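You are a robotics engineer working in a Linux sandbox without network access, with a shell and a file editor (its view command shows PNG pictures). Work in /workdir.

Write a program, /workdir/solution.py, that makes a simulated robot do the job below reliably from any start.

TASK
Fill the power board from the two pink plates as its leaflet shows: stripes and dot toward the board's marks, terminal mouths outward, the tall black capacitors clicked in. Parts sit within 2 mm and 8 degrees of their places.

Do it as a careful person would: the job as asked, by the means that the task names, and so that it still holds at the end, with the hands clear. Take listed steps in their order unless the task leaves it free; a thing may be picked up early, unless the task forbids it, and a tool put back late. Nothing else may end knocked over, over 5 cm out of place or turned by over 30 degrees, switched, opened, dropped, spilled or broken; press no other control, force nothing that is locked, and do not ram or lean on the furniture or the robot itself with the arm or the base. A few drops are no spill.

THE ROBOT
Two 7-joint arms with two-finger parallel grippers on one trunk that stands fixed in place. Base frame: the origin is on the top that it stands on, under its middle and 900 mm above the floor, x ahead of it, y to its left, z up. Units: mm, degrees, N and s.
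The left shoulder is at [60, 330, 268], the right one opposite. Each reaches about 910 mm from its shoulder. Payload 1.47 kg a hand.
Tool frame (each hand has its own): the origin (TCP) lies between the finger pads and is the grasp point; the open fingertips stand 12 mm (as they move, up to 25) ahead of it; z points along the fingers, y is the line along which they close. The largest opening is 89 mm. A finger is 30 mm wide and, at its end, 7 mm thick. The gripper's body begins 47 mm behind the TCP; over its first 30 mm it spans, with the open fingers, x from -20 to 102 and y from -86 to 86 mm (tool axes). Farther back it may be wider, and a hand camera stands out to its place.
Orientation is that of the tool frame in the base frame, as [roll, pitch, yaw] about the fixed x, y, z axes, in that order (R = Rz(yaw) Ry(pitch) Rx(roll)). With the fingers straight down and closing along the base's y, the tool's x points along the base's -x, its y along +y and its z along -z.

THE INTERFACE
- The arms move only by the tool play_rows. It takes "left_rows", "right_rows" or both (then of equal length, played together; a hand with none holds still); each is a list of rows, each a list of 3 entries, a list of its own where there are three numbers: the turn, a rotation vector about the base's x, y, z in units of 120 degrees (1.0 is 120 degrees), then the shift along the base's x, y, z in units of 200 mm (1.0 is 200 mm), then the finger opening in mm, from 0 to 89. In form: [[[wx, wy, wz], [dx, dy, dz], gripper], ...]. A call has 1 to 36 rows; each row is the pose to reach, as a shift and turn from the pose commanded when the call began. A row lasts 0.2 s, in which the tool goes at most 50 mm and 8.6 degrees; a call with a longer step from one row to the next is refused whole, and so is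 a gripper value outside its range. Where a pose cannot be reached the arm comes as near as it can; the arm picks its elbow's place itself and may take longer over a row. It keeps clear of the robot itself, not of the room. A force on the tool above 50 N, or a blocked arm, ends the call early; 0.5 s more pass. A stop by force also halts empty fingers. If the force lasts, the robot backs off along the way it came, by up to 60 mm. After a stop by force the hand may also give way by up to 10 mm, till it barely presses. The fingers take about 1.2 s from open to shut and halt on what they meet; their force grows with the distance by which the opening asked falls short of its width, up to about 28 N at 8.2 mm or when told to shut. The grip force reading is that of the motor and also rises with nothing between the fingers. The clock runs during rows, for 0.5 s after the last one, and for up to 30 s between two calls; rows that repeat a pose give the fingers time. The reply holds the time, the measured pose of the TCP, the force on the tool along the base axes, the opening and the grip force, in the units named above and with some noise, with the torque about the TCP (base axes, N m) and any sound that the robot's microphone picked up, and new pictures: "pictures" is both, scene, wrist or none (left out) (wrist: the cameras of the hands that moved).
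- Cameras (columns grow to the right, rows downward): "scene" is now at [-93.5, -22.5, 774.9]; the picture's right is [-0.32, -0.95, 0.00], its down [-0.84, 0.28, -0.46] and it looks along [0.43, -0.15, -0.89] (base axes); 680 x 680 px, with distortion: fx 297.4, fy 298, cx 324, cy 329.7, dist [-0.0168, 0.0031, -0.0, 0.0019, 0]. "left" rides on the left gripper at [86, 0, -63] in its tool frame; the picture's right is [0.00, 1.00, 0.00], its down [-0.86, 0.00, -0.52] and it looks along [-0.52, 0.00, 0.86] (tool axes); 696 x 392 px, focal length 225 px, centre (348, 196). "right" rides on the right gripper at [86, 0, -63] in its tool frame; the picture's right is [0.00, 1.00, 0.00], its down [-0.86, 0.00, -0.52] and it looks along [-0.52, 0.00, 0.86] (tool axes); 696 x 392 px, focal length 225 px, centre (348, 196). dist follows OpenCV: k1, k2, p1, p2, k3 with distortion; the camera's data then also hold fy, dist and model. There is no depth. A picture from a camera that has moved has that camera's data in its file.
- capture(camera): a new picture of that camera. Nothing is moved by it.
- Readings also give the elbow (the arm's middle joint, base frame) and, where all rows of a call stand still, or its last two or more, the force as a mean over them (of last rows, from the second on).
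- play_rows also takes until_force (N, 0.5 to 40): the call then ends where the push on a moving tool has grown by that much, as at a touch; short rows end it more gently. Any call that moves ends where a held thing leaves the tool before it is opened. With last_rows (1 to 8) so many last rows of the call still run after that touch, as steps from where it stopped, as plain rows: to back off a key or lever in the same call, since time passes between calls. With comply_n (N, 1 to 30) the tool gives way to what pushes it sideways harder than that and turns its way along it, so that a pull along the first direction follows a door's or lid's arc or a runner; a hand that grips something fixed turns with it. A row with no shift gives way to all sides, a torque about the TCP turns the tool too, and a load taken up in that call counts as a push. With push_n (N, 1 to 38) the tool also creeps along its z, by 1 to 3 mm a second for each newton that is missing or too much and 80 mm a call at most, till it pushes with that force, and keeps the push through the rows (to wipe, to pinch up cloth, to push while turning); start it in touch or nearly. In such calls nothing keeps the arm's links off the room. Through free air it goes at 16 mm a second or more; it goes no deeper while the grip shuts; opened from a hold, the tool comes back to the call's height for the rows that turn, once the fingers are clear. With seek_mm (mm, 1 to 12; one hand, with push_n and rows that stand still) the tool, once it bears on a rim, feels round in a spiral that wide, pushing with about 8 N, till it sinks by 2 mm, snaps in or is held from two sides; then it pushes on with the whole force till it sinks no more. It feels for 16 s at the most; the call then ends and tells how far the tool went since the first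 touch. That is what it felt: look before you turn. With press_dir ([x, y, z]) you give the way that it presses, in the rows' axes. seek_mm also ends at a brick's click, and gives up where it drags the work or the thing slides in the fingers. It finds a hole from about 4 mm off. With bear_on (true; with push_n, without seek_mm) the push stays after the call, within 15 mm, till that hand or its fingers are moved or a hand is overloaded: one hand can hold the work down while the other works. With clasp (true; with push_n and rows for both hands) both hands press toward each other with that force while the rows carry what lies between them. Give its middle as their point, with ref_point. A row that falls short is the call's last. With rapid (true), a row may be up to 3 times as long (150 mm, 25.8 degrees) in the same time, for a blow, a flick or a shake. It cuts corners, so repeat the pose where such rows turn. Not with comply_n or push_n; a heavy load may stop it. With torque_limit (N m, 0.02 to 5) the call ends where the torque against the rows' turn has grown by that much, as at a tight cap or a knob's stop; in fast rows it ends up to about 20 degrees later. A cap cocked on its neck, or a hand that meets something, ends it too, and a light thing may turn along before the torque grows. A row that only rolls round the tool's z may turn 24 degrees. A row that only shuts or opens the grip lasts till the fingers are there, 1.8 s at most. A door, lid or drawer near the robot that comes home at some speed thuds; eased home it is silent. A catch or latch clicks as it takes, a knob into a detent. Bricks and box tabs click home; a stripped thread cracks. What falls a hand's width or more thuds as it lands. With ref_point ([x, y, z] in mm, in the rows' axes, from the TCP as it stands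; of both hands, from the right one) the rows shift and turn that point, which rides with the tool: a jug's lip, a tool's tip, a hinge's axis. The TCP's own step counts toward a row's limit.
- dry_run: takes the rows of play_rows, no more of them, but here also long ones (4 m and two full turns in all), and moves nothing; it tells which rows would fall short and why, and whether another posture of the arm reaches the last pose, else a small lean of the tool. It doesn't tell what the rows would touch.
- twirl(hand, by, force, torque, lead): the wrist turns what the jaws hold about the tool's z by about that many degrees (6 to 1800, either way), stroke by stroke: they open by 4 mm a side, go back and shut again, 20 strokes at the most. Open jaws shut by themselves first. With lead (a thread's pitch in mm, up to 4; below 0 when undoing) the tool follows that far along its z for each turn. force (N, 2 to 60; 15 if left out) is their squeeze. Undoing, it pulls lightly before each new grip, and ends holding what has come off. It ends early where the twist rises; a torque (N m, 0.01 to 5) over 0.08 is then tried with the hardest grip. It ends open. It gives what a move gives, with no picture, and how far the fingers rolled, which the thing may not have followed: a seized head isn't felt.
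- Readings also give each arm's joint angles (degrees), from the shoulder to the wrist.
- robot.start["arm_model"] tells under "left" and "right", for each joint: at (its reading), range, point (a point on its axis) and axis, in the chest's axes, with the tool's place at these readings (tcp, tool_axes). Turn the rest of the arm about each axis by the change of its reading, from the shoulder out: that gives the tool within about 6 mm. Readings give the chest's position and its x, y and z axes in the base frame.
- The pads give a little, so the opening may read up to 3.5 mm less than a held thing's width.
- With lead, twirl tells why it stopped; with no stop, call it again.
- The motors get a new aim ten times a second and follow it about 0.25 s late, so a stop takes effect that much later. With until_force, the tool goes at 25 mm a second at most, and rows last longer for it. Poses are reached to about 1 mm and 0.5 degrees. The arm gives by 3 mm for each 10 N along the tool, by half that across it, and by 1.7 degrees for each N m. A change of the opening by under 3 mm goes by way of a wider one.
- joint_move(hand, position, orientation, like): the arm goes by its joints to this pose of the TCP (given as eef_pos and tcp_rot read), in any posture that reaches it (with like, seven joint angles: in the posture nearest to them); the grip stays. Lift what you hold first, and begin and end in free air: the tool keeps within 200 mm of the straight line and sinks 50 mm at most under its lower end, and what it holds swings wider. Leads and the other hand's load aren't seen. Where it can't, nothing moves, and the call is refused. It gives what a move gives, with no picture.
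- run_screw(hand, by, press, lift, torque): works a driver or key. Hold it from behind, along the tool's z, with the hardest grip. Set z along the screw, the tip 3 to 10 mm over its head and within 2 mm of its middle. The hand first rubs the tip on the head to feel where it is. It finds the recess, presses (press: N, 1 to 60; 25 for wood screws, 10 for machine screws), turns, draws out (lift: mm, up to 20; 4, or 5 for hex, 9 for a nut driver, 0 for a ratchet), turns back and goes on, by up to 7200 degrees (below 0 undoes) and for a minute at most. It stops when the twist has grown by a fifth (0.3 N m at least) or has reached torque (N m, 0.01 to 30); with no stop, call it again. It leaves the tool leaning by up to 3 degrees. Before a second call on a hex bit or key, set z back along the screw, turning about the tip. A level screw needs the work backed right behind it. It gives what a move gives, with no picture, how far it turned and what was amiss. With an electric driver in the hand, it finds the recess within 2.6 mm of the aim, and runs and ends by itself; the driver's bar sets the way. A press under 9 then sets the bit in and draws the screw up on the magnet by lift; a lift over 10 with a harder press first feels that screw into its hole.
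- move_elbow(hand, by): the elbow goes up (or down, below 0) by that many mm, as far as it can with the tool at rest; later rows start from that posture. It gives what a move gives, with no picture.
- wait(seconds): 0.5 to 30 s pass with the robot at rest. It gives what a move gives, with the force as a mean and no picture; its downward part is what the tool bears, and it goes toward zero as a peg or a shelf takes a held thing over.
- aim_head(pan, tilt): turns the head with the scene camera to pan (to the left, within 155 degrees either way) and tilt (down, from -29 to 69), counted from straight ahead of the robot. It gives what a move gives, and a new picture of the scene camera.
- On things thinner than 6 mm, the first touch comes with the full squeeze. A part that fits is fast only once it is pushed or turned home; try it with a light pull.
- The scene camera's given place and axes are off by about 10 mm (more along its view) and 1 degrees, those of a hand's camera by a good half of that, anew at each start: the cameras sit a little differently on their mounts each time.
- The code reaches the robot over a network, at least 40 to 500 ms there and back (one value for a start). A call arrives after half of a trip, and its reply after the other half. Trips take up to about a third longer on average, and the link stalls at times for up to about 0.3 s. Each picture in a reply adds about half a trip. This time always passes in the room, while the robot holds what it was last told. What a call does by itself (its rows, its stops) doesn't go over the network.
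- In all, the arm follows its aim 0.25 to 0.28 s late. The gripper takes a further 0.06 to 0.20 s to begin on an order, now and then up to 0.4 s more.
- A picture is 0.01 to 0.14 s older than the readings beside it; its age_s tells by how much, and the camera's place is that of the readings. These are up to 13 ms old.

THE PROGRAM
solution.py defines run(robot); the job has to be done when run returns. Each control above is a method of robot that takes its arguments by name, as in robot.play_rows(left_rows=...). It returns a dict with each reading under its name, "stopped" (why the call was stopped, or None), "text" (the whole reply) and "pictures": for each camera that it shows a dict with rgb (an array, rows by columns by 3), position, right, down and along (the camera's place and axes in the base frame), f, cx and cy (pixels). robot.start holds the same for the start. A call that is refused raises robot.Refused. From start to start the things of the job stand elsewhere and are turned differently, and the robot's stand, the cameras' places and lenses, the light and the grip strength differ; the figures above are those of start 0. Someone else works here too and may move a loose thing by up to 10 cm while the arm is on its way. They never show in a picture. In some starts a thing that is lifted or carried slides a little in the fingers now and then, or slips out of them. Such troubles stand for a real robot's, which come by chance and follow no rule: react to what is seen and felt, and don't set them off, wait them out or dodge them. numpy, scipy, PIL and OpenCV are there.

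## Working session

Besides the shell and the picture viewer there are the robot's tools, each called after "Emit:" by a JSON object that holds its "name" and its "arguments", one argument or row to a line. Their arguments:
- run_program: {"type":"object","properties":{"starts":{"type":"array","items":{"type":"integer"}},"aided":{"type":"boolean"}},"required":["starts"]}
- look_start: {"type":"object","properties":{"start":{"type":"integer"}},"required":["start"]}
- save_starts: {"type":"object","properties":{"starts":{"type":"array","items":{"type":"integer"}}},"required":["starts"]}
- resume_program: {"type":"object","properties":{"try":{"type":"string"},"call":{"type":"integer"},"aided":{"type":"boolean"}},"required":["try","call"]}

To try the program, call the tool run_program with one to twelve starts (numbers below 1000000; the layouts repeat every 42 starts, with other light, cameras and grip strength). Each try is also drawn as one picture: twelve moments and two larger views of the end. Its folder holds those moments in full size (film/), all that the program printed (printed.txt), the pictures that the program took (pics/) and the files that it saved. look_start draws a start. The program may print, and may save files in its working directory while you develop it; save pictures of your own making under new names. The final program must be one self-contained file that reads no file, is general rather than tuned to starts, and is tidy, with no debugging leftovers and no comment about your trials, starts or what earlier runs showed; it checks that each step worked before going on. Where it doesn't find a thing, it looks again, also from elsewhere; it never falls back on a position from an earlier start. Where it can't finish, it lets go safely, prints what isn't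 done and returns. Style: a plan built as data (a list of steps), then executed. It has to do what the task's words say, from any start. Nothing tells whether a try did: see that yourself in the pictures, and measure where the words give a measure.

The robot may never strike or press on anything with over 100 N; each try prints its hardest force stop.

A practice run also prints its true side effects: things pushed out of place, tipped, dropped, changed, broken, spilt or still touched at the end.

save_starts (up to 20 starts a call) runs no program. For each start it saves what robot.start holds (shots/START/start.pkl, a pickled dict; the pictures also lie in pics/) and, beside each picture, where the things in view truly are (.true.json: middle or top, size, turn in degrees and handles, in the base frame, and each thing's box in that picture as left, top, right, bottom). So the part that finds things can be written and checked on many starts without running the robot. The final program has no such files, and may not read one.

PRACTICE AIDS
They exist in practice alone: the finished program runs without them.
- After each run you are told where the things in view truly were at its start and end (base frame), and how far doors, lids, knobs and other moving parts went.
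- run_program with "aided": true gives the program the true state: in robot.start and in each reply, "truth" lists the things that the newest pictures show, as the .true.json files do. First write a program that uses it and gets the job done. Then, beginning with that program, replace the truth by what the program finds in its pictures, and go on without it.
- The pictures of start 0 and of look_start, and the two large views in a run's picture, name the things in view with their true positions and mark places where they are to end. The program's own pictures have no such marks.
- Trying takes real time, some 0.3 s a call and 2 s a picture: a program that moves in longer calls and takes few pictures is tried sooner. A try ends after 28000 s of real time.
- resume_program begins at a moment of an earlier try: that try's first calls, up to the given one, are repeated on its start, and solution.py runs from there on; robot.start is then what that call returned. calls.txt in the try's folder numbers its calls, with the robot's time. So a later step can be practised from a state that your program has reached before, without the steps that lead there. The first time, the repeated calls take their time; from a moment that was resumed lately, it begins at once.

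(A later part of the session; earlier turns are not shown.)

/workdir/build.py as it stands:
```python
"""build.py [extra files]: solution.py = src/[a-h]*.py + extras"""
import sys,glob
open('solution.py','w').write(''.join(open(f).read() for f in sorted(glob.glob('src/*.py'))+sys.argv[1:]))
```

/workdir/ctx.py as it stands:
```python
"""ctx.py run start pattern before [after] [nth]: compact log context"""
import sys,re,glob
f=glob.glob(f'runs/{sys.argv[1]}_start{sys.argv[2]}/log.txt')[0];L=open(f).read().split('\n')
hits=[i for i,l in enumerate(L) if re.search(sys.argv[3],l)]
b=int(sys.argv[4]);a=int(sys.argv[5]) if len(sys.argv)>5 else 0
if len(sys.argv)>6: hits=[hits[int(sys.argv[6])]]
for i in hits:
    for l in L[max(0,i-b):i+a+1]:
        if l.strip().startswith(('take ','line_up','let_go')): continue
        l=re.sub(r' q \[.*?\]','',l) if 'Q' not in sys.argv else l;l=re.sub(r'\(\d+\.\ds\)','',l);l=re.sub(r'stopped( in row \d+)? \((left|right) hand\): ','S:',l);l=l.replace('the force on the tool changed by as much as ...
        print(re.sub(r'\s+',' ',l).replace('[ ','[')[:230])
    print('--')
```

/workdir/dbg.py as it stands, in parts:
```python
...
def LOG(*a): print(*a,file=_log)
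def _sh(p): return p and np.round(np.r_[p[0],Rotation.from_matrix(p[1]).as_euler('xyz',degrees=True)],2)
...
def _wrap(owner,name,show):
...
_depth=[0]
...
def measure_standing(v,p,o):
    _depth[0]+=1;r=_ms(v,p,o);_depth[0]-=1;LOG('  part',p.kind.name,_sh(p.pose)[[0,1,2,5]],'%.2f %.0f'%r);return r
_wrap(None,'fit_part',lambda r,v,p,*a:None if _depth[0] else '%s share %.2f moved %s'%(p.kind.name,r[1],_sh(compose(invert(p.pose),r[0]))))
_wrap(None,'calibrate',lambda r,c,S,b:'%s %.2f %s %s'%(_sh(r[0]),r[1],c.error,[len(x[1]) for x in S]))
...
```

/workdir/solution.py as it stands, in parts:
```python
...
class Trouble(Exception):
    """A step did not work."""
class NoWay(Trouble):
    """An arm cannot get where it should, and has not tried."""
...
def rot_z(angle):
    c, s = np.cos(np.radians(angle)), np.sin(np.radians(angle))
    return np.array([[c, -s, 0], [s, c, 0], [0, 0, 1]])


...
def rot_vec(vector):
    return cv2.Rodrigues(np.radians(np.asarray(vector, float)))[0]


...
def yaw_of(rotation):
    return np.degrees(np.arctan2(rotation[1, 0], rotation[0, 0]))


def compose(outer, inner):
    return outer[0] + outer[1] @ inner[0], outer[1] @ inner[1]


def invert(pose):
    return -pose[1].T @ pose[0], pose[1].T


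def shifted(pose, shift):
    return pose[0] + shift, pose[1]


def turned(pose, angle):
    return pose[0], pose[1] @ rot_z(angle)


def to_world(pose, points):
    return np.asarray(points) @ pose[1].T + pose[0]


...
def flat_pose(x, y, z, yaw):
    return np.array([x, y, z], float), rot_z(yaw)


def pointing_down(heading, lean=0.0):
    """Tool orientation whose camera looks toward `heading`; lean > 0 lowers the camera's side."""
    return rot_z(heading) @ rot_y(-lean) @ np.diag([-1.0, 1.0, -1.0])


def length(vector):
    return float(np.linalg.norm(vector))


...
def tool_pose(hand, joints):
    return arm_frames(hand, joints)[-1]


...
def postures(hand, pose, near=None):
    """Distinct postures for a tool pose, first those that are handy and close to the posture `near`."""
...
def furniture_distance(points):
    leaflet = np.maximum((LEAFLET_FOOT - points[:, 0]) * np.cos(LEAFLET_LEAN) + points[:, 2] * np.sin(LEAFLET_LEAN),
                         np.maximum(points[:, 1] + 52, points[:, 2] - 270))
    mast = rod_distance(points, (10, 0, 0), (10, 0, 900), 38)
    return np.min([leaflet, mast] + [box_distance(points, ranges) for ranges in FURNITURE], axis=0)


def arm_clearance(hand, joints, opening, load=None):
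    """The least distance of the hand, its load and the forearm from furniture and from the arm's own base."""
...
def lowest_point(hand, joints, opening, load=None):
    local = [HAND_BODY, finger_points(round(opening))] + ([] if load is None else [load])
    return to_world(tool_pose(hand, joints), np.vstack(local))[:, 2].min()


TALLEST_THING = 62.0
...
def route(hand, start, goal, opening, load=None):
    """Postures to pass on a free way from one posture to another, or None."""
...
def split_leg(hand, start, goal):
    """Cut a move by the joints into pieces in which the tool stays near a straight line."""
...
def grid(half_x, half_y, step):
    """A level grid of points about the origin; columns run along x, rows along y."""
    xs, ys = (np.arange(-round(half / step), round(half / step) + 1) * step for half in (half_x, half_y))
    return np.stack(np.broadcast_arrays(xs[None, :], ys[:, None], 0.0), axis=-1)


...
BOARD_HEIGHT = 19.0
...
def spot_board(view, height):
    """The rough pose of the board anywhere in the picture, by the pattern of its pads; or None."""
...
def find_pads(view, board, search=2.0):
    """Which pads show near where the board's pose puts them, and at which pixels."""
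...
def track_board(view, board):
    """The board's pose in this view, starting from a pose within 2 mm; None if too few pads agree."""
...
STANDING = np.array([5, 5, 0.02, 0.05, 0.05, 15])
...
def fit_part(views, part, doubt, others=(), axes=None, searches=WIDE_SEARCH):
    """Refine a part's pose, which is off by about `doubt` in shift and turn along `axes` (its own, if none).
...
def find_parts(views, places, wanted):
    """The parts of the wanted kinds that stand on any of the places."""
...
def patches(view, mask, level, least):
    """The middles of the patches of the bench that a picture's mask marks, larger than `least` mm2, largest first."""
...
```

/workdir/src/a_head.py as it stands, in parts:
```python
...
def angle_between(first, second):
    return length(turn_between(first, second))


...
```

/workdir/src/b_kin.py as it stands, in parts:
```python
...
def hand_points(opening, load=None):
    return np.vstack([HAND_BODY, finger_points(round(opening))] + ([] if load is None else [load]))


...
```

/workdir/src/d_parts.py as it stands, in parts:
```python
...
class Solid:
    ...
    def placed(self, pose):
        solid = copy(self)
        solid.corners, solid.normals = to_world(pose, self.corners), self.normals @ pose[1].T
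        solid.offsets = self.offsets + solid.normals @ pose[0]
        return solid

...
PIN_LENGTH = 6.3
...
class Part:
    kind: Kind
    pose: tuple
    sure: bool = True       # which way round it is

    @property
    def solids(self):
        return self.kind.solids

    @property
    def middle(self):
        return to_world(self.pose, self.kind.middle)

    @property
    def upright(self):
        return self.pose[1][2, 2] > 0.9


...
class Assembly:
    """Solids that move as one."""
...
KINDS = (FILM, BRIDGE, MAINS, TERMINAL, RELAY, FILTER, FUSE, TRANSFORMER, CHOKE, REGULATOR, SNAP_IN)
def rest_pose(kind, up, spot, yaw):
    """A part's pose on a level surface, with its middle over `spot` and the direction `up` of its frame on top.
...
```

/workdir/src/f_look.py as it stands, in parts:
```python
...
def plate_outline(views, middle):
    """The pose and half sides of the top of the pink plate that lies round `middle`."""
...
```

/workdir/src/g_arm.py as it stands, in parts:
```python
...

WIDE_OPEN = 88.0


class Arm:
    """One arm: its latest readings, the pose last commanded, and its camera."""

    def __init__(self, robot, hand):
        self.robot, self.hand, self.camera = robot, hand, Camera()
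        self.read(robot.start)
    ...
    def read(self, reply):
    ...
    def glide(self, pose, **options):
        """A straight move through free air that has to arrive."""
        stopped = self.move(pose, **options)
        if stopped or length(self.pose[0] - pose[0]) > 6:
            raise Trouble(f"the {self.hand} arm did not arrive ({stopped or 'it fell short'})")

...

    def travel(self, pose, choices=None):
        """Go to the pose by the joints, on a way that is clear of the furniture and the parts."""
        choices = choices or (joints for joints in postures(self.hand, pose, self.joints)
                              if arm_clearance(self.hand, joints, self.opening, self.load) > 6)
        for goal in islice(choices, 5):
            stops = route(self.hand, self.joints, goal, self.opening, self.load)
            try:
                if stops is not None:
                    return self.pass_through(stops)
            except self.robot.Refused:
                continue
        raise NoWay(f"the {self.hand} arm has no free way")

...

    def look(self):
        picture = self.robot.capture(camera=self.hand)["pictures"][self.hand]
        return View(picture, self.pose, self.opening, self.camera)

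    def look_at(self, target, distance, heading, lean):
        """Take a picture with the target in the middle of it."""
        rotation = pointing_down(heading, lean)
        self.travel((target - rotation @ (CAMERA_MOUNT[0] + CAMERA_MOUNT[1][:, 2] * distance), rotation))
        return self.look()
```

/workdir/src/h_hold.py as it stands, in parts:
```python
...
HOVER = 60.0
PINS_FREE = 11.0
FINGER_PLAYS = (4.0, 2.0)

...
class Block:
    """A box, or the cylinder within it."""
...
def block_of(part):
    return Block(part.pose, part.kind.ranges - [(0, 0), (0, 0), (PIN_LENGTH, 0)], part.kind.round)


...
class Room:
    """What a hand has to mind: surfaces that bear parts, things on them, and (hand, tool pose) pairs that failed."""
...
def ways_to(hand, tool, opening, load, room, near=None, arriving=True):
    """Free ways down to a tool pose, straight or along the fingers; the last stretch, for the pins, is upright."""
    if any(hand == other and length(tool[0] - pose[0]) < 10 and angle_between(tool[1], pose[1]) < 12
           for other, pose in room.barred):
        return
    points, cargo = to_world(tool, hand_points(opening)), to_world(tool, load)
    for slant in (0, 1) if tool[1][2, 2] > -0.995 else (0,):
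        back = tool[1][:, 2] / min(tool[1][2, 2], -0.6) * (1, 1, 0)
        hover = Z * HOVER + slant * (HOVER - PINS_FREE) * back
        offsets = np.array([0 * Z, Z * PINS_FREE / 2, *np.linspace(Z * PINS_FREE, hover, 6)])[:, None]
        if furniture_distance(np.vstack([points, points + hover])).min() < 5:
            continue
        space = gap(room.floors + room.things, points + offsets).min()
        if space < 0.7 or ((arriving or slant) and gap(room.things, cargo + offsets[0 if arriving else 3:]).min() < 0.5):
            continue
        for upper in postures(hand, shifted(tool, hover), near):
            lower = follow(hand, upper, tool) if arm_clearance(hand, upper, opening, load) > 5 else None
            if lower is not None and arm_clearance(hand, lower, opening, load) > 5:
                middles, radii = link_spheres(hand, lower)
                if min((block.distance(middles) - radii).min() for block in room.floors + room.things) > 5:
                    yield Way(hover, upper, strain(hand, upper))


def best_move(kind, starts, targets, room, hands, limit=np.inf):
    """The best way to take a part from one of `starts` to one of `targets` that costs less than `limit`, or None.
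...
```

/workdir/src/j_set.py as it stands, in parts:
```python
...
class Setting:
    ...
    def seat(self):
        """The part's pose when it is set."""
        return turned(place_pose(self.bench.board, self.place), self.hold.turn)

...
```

View /workdir/v/a.png

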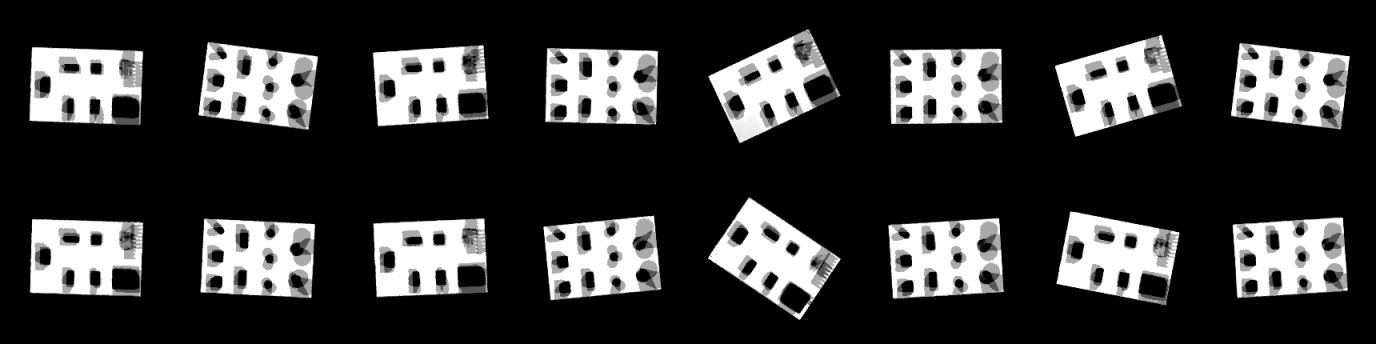

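```bash
cd /workdir && python - <<'E'
def sub(f,a,b,n=1):
    s=open(f).read();assert a in s,(f,a);open(f,'w').write(s.replace(a,b) if n==0 else s.replace(a,b,n))
s=open('src/g_arm.py').read()
a=s.index('    def travel(');b=s.index('    def look(self)')
s=s[:a]+'''    def swing(self, pose, joints):
        angles = Rotation.from_matrix(pose[1]).as_euler("xyz", degrees=True)
        self.read(self.robot.joint_move(hand=self.hand, position=pose[0].tolist(), orientation=angles.tolist(),
                                        like=joints.tolist()))
        self.aim = self.pose if self.reply["stopped"] else pose
        return self.reply["stopped"]

    def relax(self):
        """Make the pose that the tool has the commanded one."""
        try:
            self.swing(self.pose, self.joints)
        except self.robot.Refused:
            self.aim = self.pose

    def rise(self):
        """Back away from the bench: upward, and along the fingers where furniture is in the way."""
        self.relax()
        height = TALLEST_THING + 10 - lowest_point(self.hand, self.joints, self.opening, self.load)
        if height > 0:
            points = to_world(self.aim, hand_points(self.opening, self.load))
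            ends = [Z * height + slant * (height - PINS_FREE) * backward(self.aim[1]) for slant in (0, 1)]
            end = max(ends, key=lambda shift: min(8, furniture_distance(points + shift).min()))
            start = self.aim
            self.move(shifted(start, Z * min(height, PINS_FREE)), step=4)
            self.move(shifted(start, end if height > PINS_FREE else Z * height), step=12)

    def travel(self, choices):
        """Go to one of the postures by the joints, on a way that is clear of the furniture and the parts."""
        for goal in islice(choices, 5):
            stops = route(self.hand, self.joints, goal, self.opening, self.load)
            try:
                for stop in stops or ():
                    for joints in split_leg(self.hand, self.joints, stop):
                        if self.swing(tool_pose(self.hand, joints), joints):
                            raise Trouble(f"the {self.hand} arm was stopped on its way ({self.reply['stopped']})")
            except self.robot.Refused:
                continue
            if stops:
                return
        raise NoWay(f"the {self.hand} arm has no free way")

    def go_to(self, pose):
        self.travel(joints for joints in postures(self.hand, pose, self.joints)
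                    if arm_clearance(self.hand, joints, self.opening, self.load) > 6
                    and lowest_point(self.hand, joints, self.opening, self.load) > TALLEST_THING + 5)

'''+s[b:]
s=s.replace('self.travel((target - rot','self.go_to((target - rot')
s=s.replace('WIDE_OPEN = 88.0\n','''WIDE_OPEN = 88.0
PINS_FREE = 11.0


def backward(rotation):
    """The level shift for each mm of rise that draws the tool back along its fingers."""
    return rotation[:, 2] / min(rotation[2, 2], -0.6) * (1, 1, 0)
''')
open('src/g_arm.py','w').write(s)
sub('src/h_hold.py','PINS_FREE = 11.0\n','')
sub('src/h_hold.py','''        back = tool[1][:, 2] / min(tool[1][2, 2], -0.6) * (1, 1, 0)
        hover = Z * HOVER + slant * (HOVER - PINS_FREE) * back
''','''        hover = Z * HOVER + slant * (HOVER - PINS_FREE) * backward(tool[1])
''')
sub('src/d_parts.py','''    sure: bool = True       # which way round it is
''','''    sure: bool = True       # which way round it is
    place: tuple = None     # on the board, once it is set
''')
E
cat > src/i_bench.py <<'E'
# ---------------------------------------------------------------- knowing where things are

PLATE_HEIGHT = 12.0
TABLE = Block(flat_pose(0, 0, 0, 0), ((-300, 1000), (-1000, 1000), (-50, 0)))
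SPARES = Block(flat_pose(0, 0, 0, 0), ((130, 450), (295, 700), (0, 50)))
# The pallet in the board's frame: its slab, and the rails and clamps on it.
PALLET = ((-129, 129), (-98, 98), (-BOARD_HEIGHT, 0))
PALLET_RIMS = ([((u - 5, u + 5), (-98, 98), (-BOARD_HEIGHT, 6)) for u in (-124, 124)]
               + [((u - 7, u + 7), (v - 5, v + 5), (0, 7)) for u, v in product((-114, 114), (-46, 31))])
PARKED = {"left": (np.array([300.0, 500, 280]), pointing_down(-90)),
          "right": (np.array([210.0, -590, 260]), pointing_down(-60))}
# Viewpoints: where to aim from the thing's middle, the distance, the heading and the lean.
BENCH_VIEWS = (((290, -130), 340, 0, -28), ((270, -200), 340, 90, -28), ((290, -60), 340, 0, -28),
               ((270, -300), 340, 0, -28), ((270, -130), 340, -90, -28))
BOARD_VIEWS = (((0, 0), 220, 0, -20), ((25, 55), 170, 90, -10), ((-25, -55), 165, -100, -5), ((-45, 45), 175, 160, -10),
               ((-30, -40), 150, 0, 0), ((0, 0), 170, 45, 0), ((0, 0), 170, -45, 0), ((0, 0), 200, 130, -15))
PLATE_VIEWS = (((0, 0), 185, 0, -25), ((0, 0), 175, 120, -5), ((0, 0), 175, -120, -5), ((0, 0), 175, 60, -5),
               ((0, 0), 175, -60, -5), ((0, 0), 175, 180, -5))
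CLOSE_VIEWS = (((0, 0), 165, 0, -25), ((0, 0), 150, 120, 0), ((0, 0), 150, -120, 0), ((0, 0), 150, 50, 0),
               ((0, 0), 150, -50, 0), ((0, 0), 150, 180, 0), ((0, 0), 160, 0, 15), ((0, 0), 170, 90, -25),
               ((0, 0), 170, -90, -25), ((0, 0), 210, 25, 20), ((0, 0), 210, -25, 20))
BOARD_DOUBT = np.array([2, 2, 0.3, 0.02, 0.02, 0.7])


class Bench:
    """The work place: the arms, the board, the plates with their holes, and the parts."""

    def __init__(self, robot):
        self.arms = {hand: Arm(robot, hand) for hand in PARKED}
        self.working, self.calibrated = None, set()
        self.board = self.board_patch = None
        self.plate_patches, self.plates, self.holes = {}, {}, {}
        self.parts, self.barred = [], []

    # ------------------------------------------------------------ the books

    def others(self, *parts):
        return [other for other in self.parts if other not in parts]

    def forget(self, part):
        self.parts = self.others(part)

    def missing(self):
        known = Counter(part.kind for part in self.parts)
        return [kind for kind in KINDS for _ in kind.places[known[kind]:]]

    def is_set(self, place):
        return any(part.place == place for part in self.parts)

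    def seats(self, kind, place):
        return [compose(self.board, flat_pose(*place, 0, turn)) for turn in ((0, 180) if kind.two_way else (0,))]

    def place_of(self, kind, pose):
        """The place on the board on which a part with that pose sits as it should, or None."""
        return next((place for place in kind.places for seat in self.seats(kind, place)
                     if length(pose[0] - seat[0]) < 1.6 and angle_between(pose[1], seat[1]) < 6), None)

    def floors(self):
        return [TABLE, Block(self.board, PALLET), *self.plates.values()]

    def room(self, *but):
        rims = [Block(self.board, ranges) for ranges in PALLET_RIMS]
        return Room(self.floors(), [block_of(part) for part in self.others(*but)] + rims + [SPARES], self.barred)

    def hands_for(self, spot):
        return ("left", "right") if spot[1] > self.board[0][1] else ("right", "left")

    def move_board(self, board):
        """Enter the board's new pose; what is on it has moved with it."""
        for part in self.parts:
            if Block(self.board, PALLET).distance(part.middle * (1, 1, 0)) <= 0:
                part.pose = compose(board, compose(invert(self.board), part.pose))
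        self.board = board

    # ------------------------------------------------------------ the arms

    def clear_start(self):
        """Bring the left hand out from over the shelf, and both hands to the sides."""
        left = self.arms["left"]
        left.glide(shifted(left.aim, Z * max(0, 310 - left.aim[0][2])), step=45)
        left.glide((np.array([330.0, 0, 330]), left.aim[1]), step=45)
        for hand, arm in self.arms.items():
            arm.go_to(PARKED[hand])
        self.working = self.arms["right"]

    def park(self):
        if self.working:
            self.working.go_to(PARKED[self.working.hand])
            self.working = None

    def use(self, hand):
        """Give the bench to that arm, with its camera calibrated."""
        if self.working is not self.arms[hand]:
            self.park()
            self.working = self.arms[hand]
        if hand not in self.calibrated:
            self.calibrate()
        return self.working

    def views(self, middle, viewpoints):
        """Pictures of a spot from one viewpoint after another, leaving out those that the arm cannot take."""
        arm = self.working or self.use("right")
        if arm.load is None and arm.grip < WIDE_OPEN:
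            arm.move(grip=WIDE_OPEN)
        for aim, distance, heading, lean in viewpoints:
            try:
                yield arm.look_at(middle + np.r_[aim, 0], distance, heading, lean)
            except NoWay:
                continue

    # ------------------------------------------------------------ looking

    def overview(self):
        """Find roughly where the board and the two plates lie."""
        for view in self.views(Z * PLATE_HEIGHT, BENCH_VIEWS):
            boards = patches(view, view.greenish, BOARD_HEIGHT, 9000)
            plates = patches(view, view.pinkish, PLATE_HEIGHT, 9000)
            if boards and len(plates) >= 2:
                self.board_patch = boards[0]
                self.plate_patches = dict(zip(PARKED, sorted(plates[:2], key=lambda patch: -patch[0][1])))
                return view
        raise Trouble("the board and the two pink plates were not all seen")

    def calibrate(self):
        """Learn from the board's pads how the working hand's camera sits, and where the board is."""
        arm = self.working
        for _ in range(3):
            sightings = []
            for view in self.views(self.board_patch[0], BOARD_VIEWS):
                rough = spot_board(view, BOARD_HEIGHT)
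                if rough:
                    board = rough
                    sightings.append((view, *find_pads(view, rough)))
                if len(sightings) == 5:
                    break
            if len(sightings) >= 3:
                board, misfit = calibrate(arm.camera, sightings, board)
                if misfit < 0.4:
                    self.move_board(board)
                    self.calibrated.add(arm.hand)
                    return
            arm.camera.error = np.zeros(7)
            self.overview()
        raise Trouble("the board's pads were not seen well enough")

    def survey(self, side):
        """Find the parts that stand in the plate on that side, and which way round each is."""
        self.use(side)
        viewing = self.views(self.plate_patches[side][0], PLATE_VIEWS)
        views = list(islice(viewing, 3))
        pose, half = plate_outline(views, self.plate_patches[side][0])
        self.plates[side] = Block(pose, ((-half[0], half[0]), (-half[1], half[1]), (-PLATE_HEIGHT, 0)))
        places = to_world(pose, grid(*half - 5, 3).reshape(-1, 3))
        while True:
            parts = find_parts(views, places, self.missing())
            measures = [measure_standing(views, part, [other for other in parts if other is not part]) for part in parts]
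            for part, (_, margin) in zip(parts, measures):
                part.sure = margin > 40
            parts = [part for part, (share, _) in zip(parts, measures) if share > 0.5]
            view = not all(part.sure for part in parts) and next(viewing, None)
            if not view:
                break
            views.append(view)
        self.parts += parts
        self.holes[side] = [Part(part.kind, part.pose) for part in parts]

    def follow_board(self, view, near=None):
        """Bring the board's pose up to date from a picture, by its pads or else by the parts set on it."""
        start = near or self.board
        board = track_board(view, start)
        fitted = [part for part in self.parts if part.place]
        if board is None and len(fitted) > 3:
            solids = [solid.placed(compose(invert(self.board), part.pose)) for part in fitted for solid in part.solids]
            pose, share = fit_part([view], Assembly(solids, flat_pose(*start[0][:2], BOARD_HEIGHT, yaw_of(start[1]))),
                                   BOARD_DOUBT, self.others(*fitted))
            board = flat_pose(*pose[0], yaw_of(pose[1])) if share > 0.55 else None
        if board is not None:
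            self.move_board(board)
        return board is not None


E
cat > src/j_carry.py <<'E'
# ---------------------------------------------------------------- carrying a part

GRIPPED = np.array([2, 1, 0.05, 0.1, 0.1, 5])
CARRIED = np.array([0.5, 0.5, 0.05, 0.3, 2, 1.5])
SLID = np.array([3, 0.5, 4, 1, 8, 2])


class Carry:
    """One move of a part: the hand takes it, brings it over its target, lowers it and lets go."""

    def __init__(self, bench, part, move):
        self.bench, self.part, self.kind, self.hold = bench, part, part.kind, move.hold
        self.aim_at(move.target)
        self.arm = bench.use(move.hand)
        self.held, self.hover = invert(move.hold.tool), Z * HOVER

    def aim_at(self, pose):
        self.place = self.bench.place_of(self.kind, pose)
        self.goal = compose(invert(self.bench.board), pose) if self.place else pose

    @property
    def target(self):
        return compose(self.bench.board, self.goal) if self.place else self.goal

    def tool_for(self, pose):
        return compose(pose, invert(self.held))

    def height(self):
        """Of the held part over its target."""
        return compose(self.arm.pose, self.held)[0][2] - self.target[0][2]

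    def is_holding(self):
        return self.arm.load is not None and abs(self.arm.opening - self.hold.width) < 3

    def hover_over(self, pose, arriving):
        """Go to where a free way down begins that brings the part to the pose."""
        ways = ways_to(self.arm.hand, self.tool_for(pose), self.hold.opening, to_world(self.held, self.kind.hull),
                       self.bench.room(self.part), self.arm.joints, arriving)
        way = next(ways, None)
        if way is None:
            raise NoWay(f"there is no room for the hand at the {self.kind.name}")
        self.hover = way.hover
        self.arm.travel(chain([way.joints], (other.joints for other in ways if np.all(other.hover == way.hover))))

    def measure_held(self, view, doubt=CARRIED):
        """See how the part sits in the fingers; it is taken to have slid only if that fits clearly better."""
        if not self.is_holding():
            raise Trouble(f"the {self.kind.name} slipped out of the fingers")
        part = Part(self.kind, compose(view.tool, self.held))
        fits = [fit_part([view], part, spread, self.bench.others(self.part), view.tool[1]) for spread in (doubt, SLID)]
        pose, share = fits[int(fits[1][1] > fits[0][1] + 0.08)]
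        if share < 0.4:
            raise Trouble(f"the {self.kind.name} is not seen in the fingers")
        self.held = compose(invert(view.tool), pose)
        self.arm.load = to_world(self.held, self.kind.hull)

    def take(self):
        arm, part = self.arm, self.part
        arm.move(grip=self.hold.opening)
        self.hover_over(part.pose, arriving=False)
        pose, share = fit_part([arm.look()], part, STANDING, self.bench.others(part), np.eye(3))
        if share < 0.45 or length(pose[0] - part.pose[0]) > 4:
            self.bench.forget(part)
            raise Trouble(f"the {self.kind.name} is not where it was")
        part.pose, part.place = pose, None
        tool = self.tool_for(pose)
        arm.glide(shifted(tool, Z * PINS_FREE), step=12, until_force=10)
        arm.glide(tool, step=4, until_force=10)
        arm.move(grip=0, rest=2)
        self.held = compose(invert(arm.pose), pose)
        arm.load = to_world(self.held, self.kind.hull)
        self.measure_held(arm.look(), GRIPPED)
        arm.glide(shifted(tool, Z * PINS_FREE), step=3)
        arm.glide(shifted(tool, self.hover), step=15)
        self.measure_held(arm.look())

    def line_up(self, height, twist=0.0):
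        """Bring the part to that height right over its target, by a new picture of both."""
        view = self.arm.look()
        self.measure_held(view)
        if self.place and not self.bench.follow_board(view) and self.height() > 30:
            raise Trouble("the board is not where it was")
        self.arm.glide(shifted(self.tool_for(turned(self.target, twist)), Z * height), step=12, until_force=10)

    def push_in(self):
        """Lower the pins to their holes and feel for them; gives whether they went in."""
        arm = self.arm
        arm.move(shifted(arm.aim, -Z * 12), step=1.5, until_force=6)
        clicked = "snap" in str(arm.reply.get("heard"))
        if self.is_holding() and (self.height() > 1.5 or self.must_click and not clicked):
            arm.move(rest=3, push_n=25 if self.must_click else 12, seek_mm=4, press_dir=[0, 0, -1])
            clicked = clicked or "snap" in str(arm.reply.get("heard"))
            arm.relax()
        return self.is_holding() and self.height() < 3 and (clicked or not self.must_click or self.is_fast())

    @property
    def must_click(self):
        return self.kind.clicks and self.place is not None

    def is_fast(self):
        """Whether the part stays where it is against a light pull."""
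        start = self.arm.aim
        stopped = self.arm.move(shifted(start, Z * 4), step=0.7, until_force=2.5)
        fast = bool(stopped) and self.arm.force[2] < -1.5
        self.arm.move(start, step=2, until_force=6)
        return fast

    def insert(self):
        for twist in (0, 0, 2, -2):
            self.line_up(PIN_LENGTH + 2.2, twist)
            if self.push_in():
                return
            self.arm.glide(shifted(self.arm.aim, Z * (PINS_FREE + 3 - self.height())), step=4)
        raise Trouble(f"the {self.kind.name} does not go into its holes")

    def deliver(self):
        self.hover_over(self.target, arriving=True)
        self.line_up(PINS_FREE)
        if self.target[1][2, 2] > 0.9 and self.target[0][2] > PLATE_HEIGHT - 2:
            self.insert()
        else:
            self.arm.move(shifted(self.arm.aim, -Z * (PINS_FREE + 6)), step=1.5, until_force=4)
        self.let_go()

    def let_go(self):
        """Open, draw back, and see how the part has been left."""
        arm, part = self.arm, self.part
        arm.move(grip=self.hold.opening, rest=1)
        arm.load, start = None, arm.aim
        arm.move(shifted(start, Z * PINS_FREE), step=6)
        arm.glide(shifted(start, self.hover), step=15)
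        view = arm.look()
        if self.place:
            self.bench.follow_board(view)
        part.pose = self.target
        part.pose, share = fit_part([view], part, STANDING, self.bench.others(part), np.eye(3))
        if share < 0.45:
            self.bench.forget(part)
            raise Trouble(f"the {self.kind.name} did not stay as it was put")
        part.place = self.place and self.bench.place_of(self.kind, part.pose)


E
cat > src/k_plan.py <<'E'
def set_part(bench, kind, place):
    part = next((part for part in bench.parts if part.kind is kind and not part.place), None)
    if part is None:
        raise Trouble(f"no {kind.name} was found")
    move = best_move(kind, [part.pose], bench.seats(kind, place), bench.room(part), bench.hands_for(part.pose[0]))
    if move is None:
        raise NoWay(f"no way was found to take the {kind.name}")
    carry = Carry(bench, part, move)
    carry.take()
    carry.deliver()


# ---------------------------------------------------------------- the plan

@dataclass
class Step:
    name: str
    action: callable
    details: tuple = ()


PLAN = [
    Step("bring the arms to their starting places", Bench.clear_start),
    Step("find the board and the plates", Bench.overview),
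    *(Step(f"find the parts in the {side} plate", Bench.survey, (side,)) for side in ("right", "left")),
    *(Step(f"set the {kind.name} at {place}", set_part, (kind, place)) for kind in KINDS for place in kind.places),
    Step("take the hands away", Bench.park),
]
E
mv src/j_set.py src_old/j_set_v1.py
python - <<'E'
s=open('/workdir/dbg.py').read()
s=s[:s.index("_wrap(None,'fit_part'")]+'''_nm=lambda p:p.kind.name if hasattr(p,'kind') else 'assembly'
_wrap(None,'fit_part',lambda r,v,p,*a:None if _depth[0] else '%s share %.2f moved %s'%(_nm(p),r[1],_sh(compose(invert(p.pose),r[0]))))
_wrap(None,'calibrate',lambda r,c,S,b:'%s %.2f %s %s'%(_sh(r[0]),r[1],c.error,[len(x[1]) for x in S]))
_wrap(Bench,'follow_board',lambda r,b,*a:'%s %s'%(r,_sh(b.board)[[0,1,2,5]]))
_wrap(None,'spot_board',lambda r,*a:str(r and _sh(r)[[0,1,2,5]]))
_wrap(None,'patches',lambda r,*a:str([np.round(_sh(p)[[0,1,5]]).tolist() for p in r]))
_wrap(None,'find_parts',lambda r,*a:len(r))
_ci=Carry.__init__
def _c(s,b,p,m):
    R=m.hold.tool[1]
    LOG('== %s %s from %s to %s tool %s -> %s cost %.1f'%(p.kind.name,m.hand,_sh(m.start),_sh(m.target),np.round(_sh(compose(m.start,m.hold.tool))),np.round(_sh(compose(m.target,m.hold.tool))[3:]),m.cost));_ci(s,b,p,m)
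Carry.__init__=_c
_wrap(Carry,'measure_held',lambda r,s,*a:_sh(compose(s.held,s.hold.tool)))
_wrap(Carry,'push_in',lambda r,s:'%s height %.2f'%(r,s.height()))
_wrap(Carry,'is_fast',lambda r,s:str(r))
_wrap(Carry,'let_go',lambda r,s:'place %s off %s'%(s.part.place,_sh(compose(invert(s.target),s.part.pose))))
for _n in ('take','line_up','insert','deliver','hover_over'): _wrap(Carry,_n,lambda r,*a:None)
for _n in ('travel','glide'): _wrap(Arm,_n,lambda r,*a:None)
'''
open('/workdir/dbg.py','w').write(s)
E
cat > exp6.py <<'E'

import json as _js
def _truth(robot,arm): 
    return robot.capture(camera=arm.hand).get('truth',[])
def _same(kind,t):
    return kind.name.split()[0].split('-')[0] in t['name'] and kind.name.split()[-1] in t['name']
def run(robot):
    bench=Bench(robot);out=[];rng=np.random.default_rng(int(abs(robot.start['left_eef_pos'][0])*1000+abs(robot.start['right_eef_pos'][1])*10));D=[];strays=[]
    def record(kind,carry):
        arm=bench.working;bench.forget(carry.part)
        n0=len(_views);v=next(bench.views(Z*12,BENCH_VIEWS));known=[p.middle for p in bench.parts]
        T=[t for t in _truth(robot,arm) if _same(kind,t) and min(length(np.array(t['centre'][:2])-k[:2]) for k in known)>4]
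        if not T:
            list(islice(bench.views(np.r_[carry.at[:2],15],PLATE_VIEWS),1))
            T=[t for t in _truth(robot,arm) if _same(kind,t) and min(length(np.array(t['centre'][:2])-k[:2]) for k in known)>4 and t['centre'][1]<290]
        if not T: out.append(kind.name+' unseen');return
        t=min(T,key=lambda t:length(np.array(t['centre'][:2])-carry.at[:2]));c=np.array(t['centre'],float)
        n1=len(_views);vs=list(islice(bench.views(c+rng.uniform(-6,6,3),CLOSE_VIEWS),5))
        D.append(dict(kind=kind.name,truth=t,overview=n0,close=list(range(n1,len(_views))),board=bench.board,plates=[(p.pose,p.ranges) for p in bench.plates.values()],parts=[(p.kind.name,p.pose,p.place,p in strays) for p in bench.parts],at=carry.at))
        _pk.dump(D,open('drops.pkl','wb'));LOG('#### drop',kind.name,t)
        up=Z if t['tilt']<45 else -Z if t['tilt']>135 else Y
        R=rest_pose(kind,up,c,t['yaw'])[1];p=Part(kind,(c-R@kind.middle,R));strays.append(p);bench.parts.append(p)
    for step in PLAN:
        if step.action is not set_part: step.action(bench,*step.details);continue
        kind,place=step.details;carry=None
        part=next((p for p in bench.parts if p.kind is kind and not p.place and p not in strays),None)
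        move=part and best_move(kind,[part.pose],bench.seats(kind,place),bench.room(part),bench.hands_for(part.pose[0]))
        drop=rng.random()<0.5 or not move
        if part and not move: move=best_move(kind,[part.pose],[part.pose],bench.room(part),bench.hands_for(part.pose[0]))
        if not move: out.append(kind.name+' no move');continue
        try:
            carry=Carry(bench,part,move);arm=carry.arm
            try:
                carry.take()
                if drop:
                    for _ in range(20):
                        s=rng.uniform(0,1.05);xy=(1-s)*part.pose[0]+s*carry.target[0]+rng.uniform(-40,40,3)*(1,1,0)
                        if min([length(xy[:2]-q.middle[:2]) for q in strays]+[99])<55: continue
                        R=rot_z(rng.uniform(-60,60))@rot_vec(rng.uniform(-8,8,3))@(arm.pose[1] if s<0.5 else carry.tool_for(carry.target)[1])
                        try: arm.go_to((np.r_[xy[:2],0]+Z*(rng.uniform(76,100)-to_world((0*Z,R),arm.load)[:,2].min()),R));break
                        except NoWay: pass
                    carry.at=arm.pose[0];arm.move(shifted(arm.aim,rng.uniform(-25,25,3)*(1,1,0)),grip=carry.hold.opening+4,step=8,rest=4);arm.load=None
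                    record(kind,carry)
                else: carry.deliver()
            except Trouble as e:
                out.append('%s: %s'%(kind.name,str(e)[:70]));LOG('#### TROUBLE',out[-1])
                carry.at=arm.pose[0];arm.load=None;arm.move(grip=carry.hold.opening,rest=1);arm.rise();record(kind,carry)
        except Trouble as e: out.append('ABORT '+str(e)[:80]);break
    print(len(D),'drops;',' | '.join(out))
E
python build.py dbg.py exp6.py && python -c "import ast;ast.parse(open('/workdir/solution.py').read())" && python -m pyflakes solution.py 2>/dev/null | head; grep -c NONE /tmp/plan_all.txt; wc -l /tmp/plan_all.txt
```

```text
0
9 /tmp/plan_all.txt
```

Emit:
{"name": "run_program", "arguments": {
  "starts": [138,140],
  "aided": true
}}

```text
start 138: the program ran to its end; ended at 823 s after 440 calls; force stops 0; side effects: none; picture: runs/015_start138/film.png
truly, at the start (base frame, mm): solder pallet middle [325.0, -206.0, 12.0], turned -83.0 degrees; potted transformer middle [351.0, 100.0, 25.0], turned -5.0 degrees; finned regulator middle [343.0, 29.0, 27.0], turned -95.0 degrees; ring choke middle [297.0, 104.0, 24.0], turned -95.0 degrees; bridge rectifier middle [292.0, 33.0, 14.0], turned -5.0 degrees; film capacitor middle [252.0, 108.0, 18.0], turned -95.0 degrees; film capacitor middle [246.0, 36.0, 18.0], turned -5.0 degrees; mains terminal middle [203.0, 74.0, 18.0], turned -95.0 degrees; filter capacitor middle [231.0, -419.0, 21.0], turned -89.0 degrees; filter capacitor middle [233.0, -467.0, 21.0], turned 91.0 degrees; filter capacitor middle [234.0, -515.0, 21.0], turned -179.0 degrees; upright fuse holder middle [140.0, -517.0, 21.0], turned 1.0 degrees; output relay middle [184.0, -430.0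, 19.0], turned 91.0 degrees; output relay middle [185.0, -500.0, 19.0], turned -89.0 degrees; output terminal middle [137.0, -421.0, 18.0], turned -89.0 degrees; output terminal middle [139.0, -469.0, 18.0], turned 91.0 degrees
truly, at the end (base frame, mm): solder pallet middle [324.0, -204.0, 12.0], turned -82.0 degrees; potted transformer middle [366.0, -122.0, 32.0], turned -82.0 degrees; finned regulator middle [382.0, -199.0, 36.0], turned 72.0 degrees; ring choke middle [194.0, -28.0, 8.0], turned -46.0 degrees; bridge rectifier middle [320.0, -116.0, 27.0], turned -131.0 degrees; film capacitor middle [267.0, -183.0, 24.0], turned 99.0 degrees; film capacitor middle [285.0, -124.0, 25.0], turned -82.0 degrees; mains terminal middle [251.0, -144.0, 25.0], turned -83.0 degrees; filter capacitor middle [340.0, -265.0, 28.0], turned -82.0 degrees; filter capacitor middle [336.0, -232.0, 28.0], turned -83.0 degrees; filter capacitor middle [331.0, -200.0, 28.0], turned -84.0 degrees; upright fuse holder middle [344.0, -297.0, 29.0], turned 98.0 degrees; output relay middle [263.0, -211.0, 32.0], turned -172.0 degrees; output relay middle [299.0, -230.0, 26.0], turned -82.0 degrees; output terminal middle [263.0, -235.0, 25.0], turned -83.0 degrees; output terminal middle [270.0, -288.0, 25.0], turned -81.0 degrees
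5 drops; snap-in capacitor unseen | snap-in capacitor unseen

start 140: the program ran to its end; ended at 819 s after 440 calls; force stops 0; side effects: wj small1 on the floor; picture: runs/015_start140/film.png
truly, at the start (base frame, mm): solder pallet middle [330.0, -189.0, 12.0], turned -87.0 degrees; potted transformer middle [429.0, 114.0, 25.0], turned -25.0 degrees; finned regulator middle [397.0, 50.0, 27.0], turned -115.0 degrees; ring choke middle [381.0, 137.0, 24.0], turned -115.0 degrees; bridge rectifier middle [350.0, 72.0, 14.0], turned -25.0 degrees; film capacitor middle [339.0, 157.0, 18.0], turned -115.0 degrees; film capacitor middle [308.0, 92.0, 18.0], turned -25.0 degrees; mains terminal middle [281.0, 142.0, 18.0], turned -115.0 degrees; filter capacitor middle [307.0, -377.0, 21.0], turned -91.0 degrees; filter capacitor middle [306.0, -425.0, 21.0], turned 89.0 degrees; filter capacitor middle [305.0, -473.0, 21.0], turned 179.0 degrees; upright fuse holder middle [211.0, -471.0, 21.0], turned -1.0 degrees; output relay middle [259.0, -386.0, 19.0], turned 89.0 degrees; output relay middle [257.0, -456.0, 19.0], turned -91.0 degrees; output terminal middle [213.0, -375.0, 18.0], turned -91.0 degrees; output terminal middle [212.0, -423.0, 18.0], turned 89.0 degrees
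truly, at the end (base frame, mm): solder pallet middle [328.0, -188.0, 12.0], turned -87.0 degrees; potted transformer middle [429.0, 114.0, 25.0], turned -25.0 degrees; finned regulator middle [382.0, -268.0, 35.0], turned -88.0 degrees; ring choke middle [303.0, -35.0, 8.0], turned 40.0 degrees; bridge rectifier middle [335.0, -146.0, 21.0], turned -87.0 degrees; film capacitor middle [424.0, 218.0, 6.0], turned -18.0 degrees; film capacitor middle [372.0, -17.0, 6.0], turned -72.0 degrees; mains terminal middle [275.0, -14.0, 7.0], turned -27.0 degrees; filter capacitor middle [340.0, -250.0, 28.0], turned -88.0 degrees; filter capacitor middle [225.0, -488.0, 19.0], turned 134.0 degrees; upright fuse holder middle [341.0, -282.0, 29.0], turned 95.0 degrees; output relay middle [350.0, -365.0, 27.0], turned -10.0 degrees; output relay middle [335.0, -187.0, 25.0], turned 170.0 degrees; output terminal middle [191.0, -326.0, 12.0], turned 68.0 degrees; output terminal middle [246.0, -260.0, 25.0], turned 0.0 degrees; snap-in capacitor middle [382.0, -216.0, 36.0], turned -88.0 degrees
11 drops; transformer: the left arm has no free way
```

View /workdir/runs/015_start140/film.png

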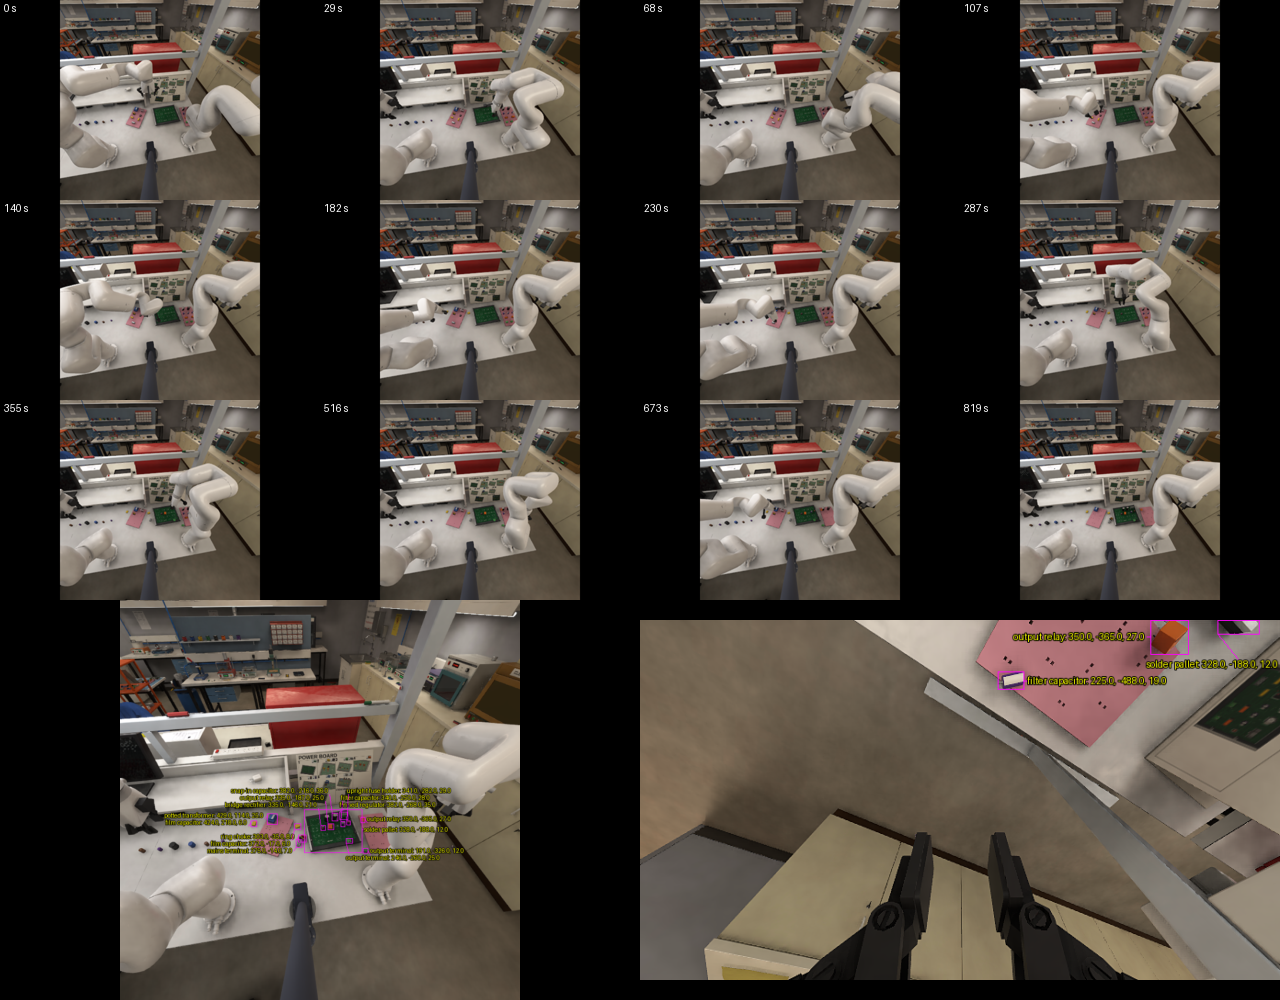

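```bash
cd /workdir && python ctx.py 015 140 '== transformer' 3 14 0 Q; grep -n "heard\|stopped" runs/015_start140/log.txt | grep -v "as much as was asked" | cut -c1-200 | head -20; cat runs/015_start140/printed.txt; ls runs/015_start140/film
```

```text
 follow_board True [329.6 -189.02 19.36 -87.21] 
 fit_part fuse holder share 0.87 moved [0.34 0.2 0. -0. 0. 1.79] 
== transformer left from [429.38 113.96 11.99 0.02 0.04 -25.27] to [377.85 -110.58 19.36 0. 0. -87.21] tool [426. 116. 44. 180. 30. 155.] -> [180. 30. 93.] cost 9.2
 . r 638.6 [209.9 -590.5 260.1] q [-147 -22 69 118 -158 -72 -26] F [-0.1 0.4 0.3] g 21.6 0.1 
 . l 640.2 [300. 500.3 280. ] q [-33 -37 -2 141 -1 76 56] F [0.1 -0. 0.1] g 44.7 0.0 
!! travel NoWay the left arm has no free way
#### TROUBLE transformer: the left arm has no free way
 . l 653.0 [300. 500.3 280. ] q [-33 -37 -2 141 -1 76 56] F [-0.2 -0.2 0.2] g 44.7 0.1 
 . l 653.8 [300. 500.3 280. ] q [-33 -37 -2 141 -1 76 56] F [-0.1 -0.9 -0.6] g 44.7 0.0 
 . l 655.2 [300. 500.3 280. ] q [-33 -37 -2 141 -1 76 56] F [0. 0.1 0. ] g 88.5 0.2 
 . l 658.3 [443.1 314.2 301.3] q [-10 -12 12 116 1 84 -10] F [0.2 -0.6 0.1] g 88.5 0.1 
 . l 660.5 [427.7 32.1 291.8] q [10 12 28 92 4 92 -76] F [-0.1 -0.9 -0.3] g 88.5 0.1 
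 . l 662.2 [317. -130.7 255.7] q [19 30 44 82 4 90 -120] F [-0.9 -0.6 -0.8] g 88.5 0.1 
 VIEW 97 
!! travel NoWay the left arm has no free way
!! travel NoWay the left arm has no free way
!! travel NoWay the left arm has no free way
--
416:    . r 476.5 [ 348.  -462.1  128.1] q [  24   20  -63  124 -153  -56 -140] F [ 0.  -0.4  0. ] g 28.8 0.1  {'heard': 'thud, thud, thud'}
737:    . r 811.7 [ 381.2 -205.7   59.1] q [-109  -35  114  126 -135  -48 -115] F [-1.   0.3  8.6] g 24.5 28.4 stopped in row 4 (right hand): it sank and bears again, or is held from two sides; the co
11 drops; transformer: the left arm has no free way
00_0s.png
01_29s.png
02_68s.png
03_107s.png
04_140s.png
05_182s.png
06_230s.png
07_287s.png
08_355s.png
09_516s.png
10_673s.png
11_819s.png
```

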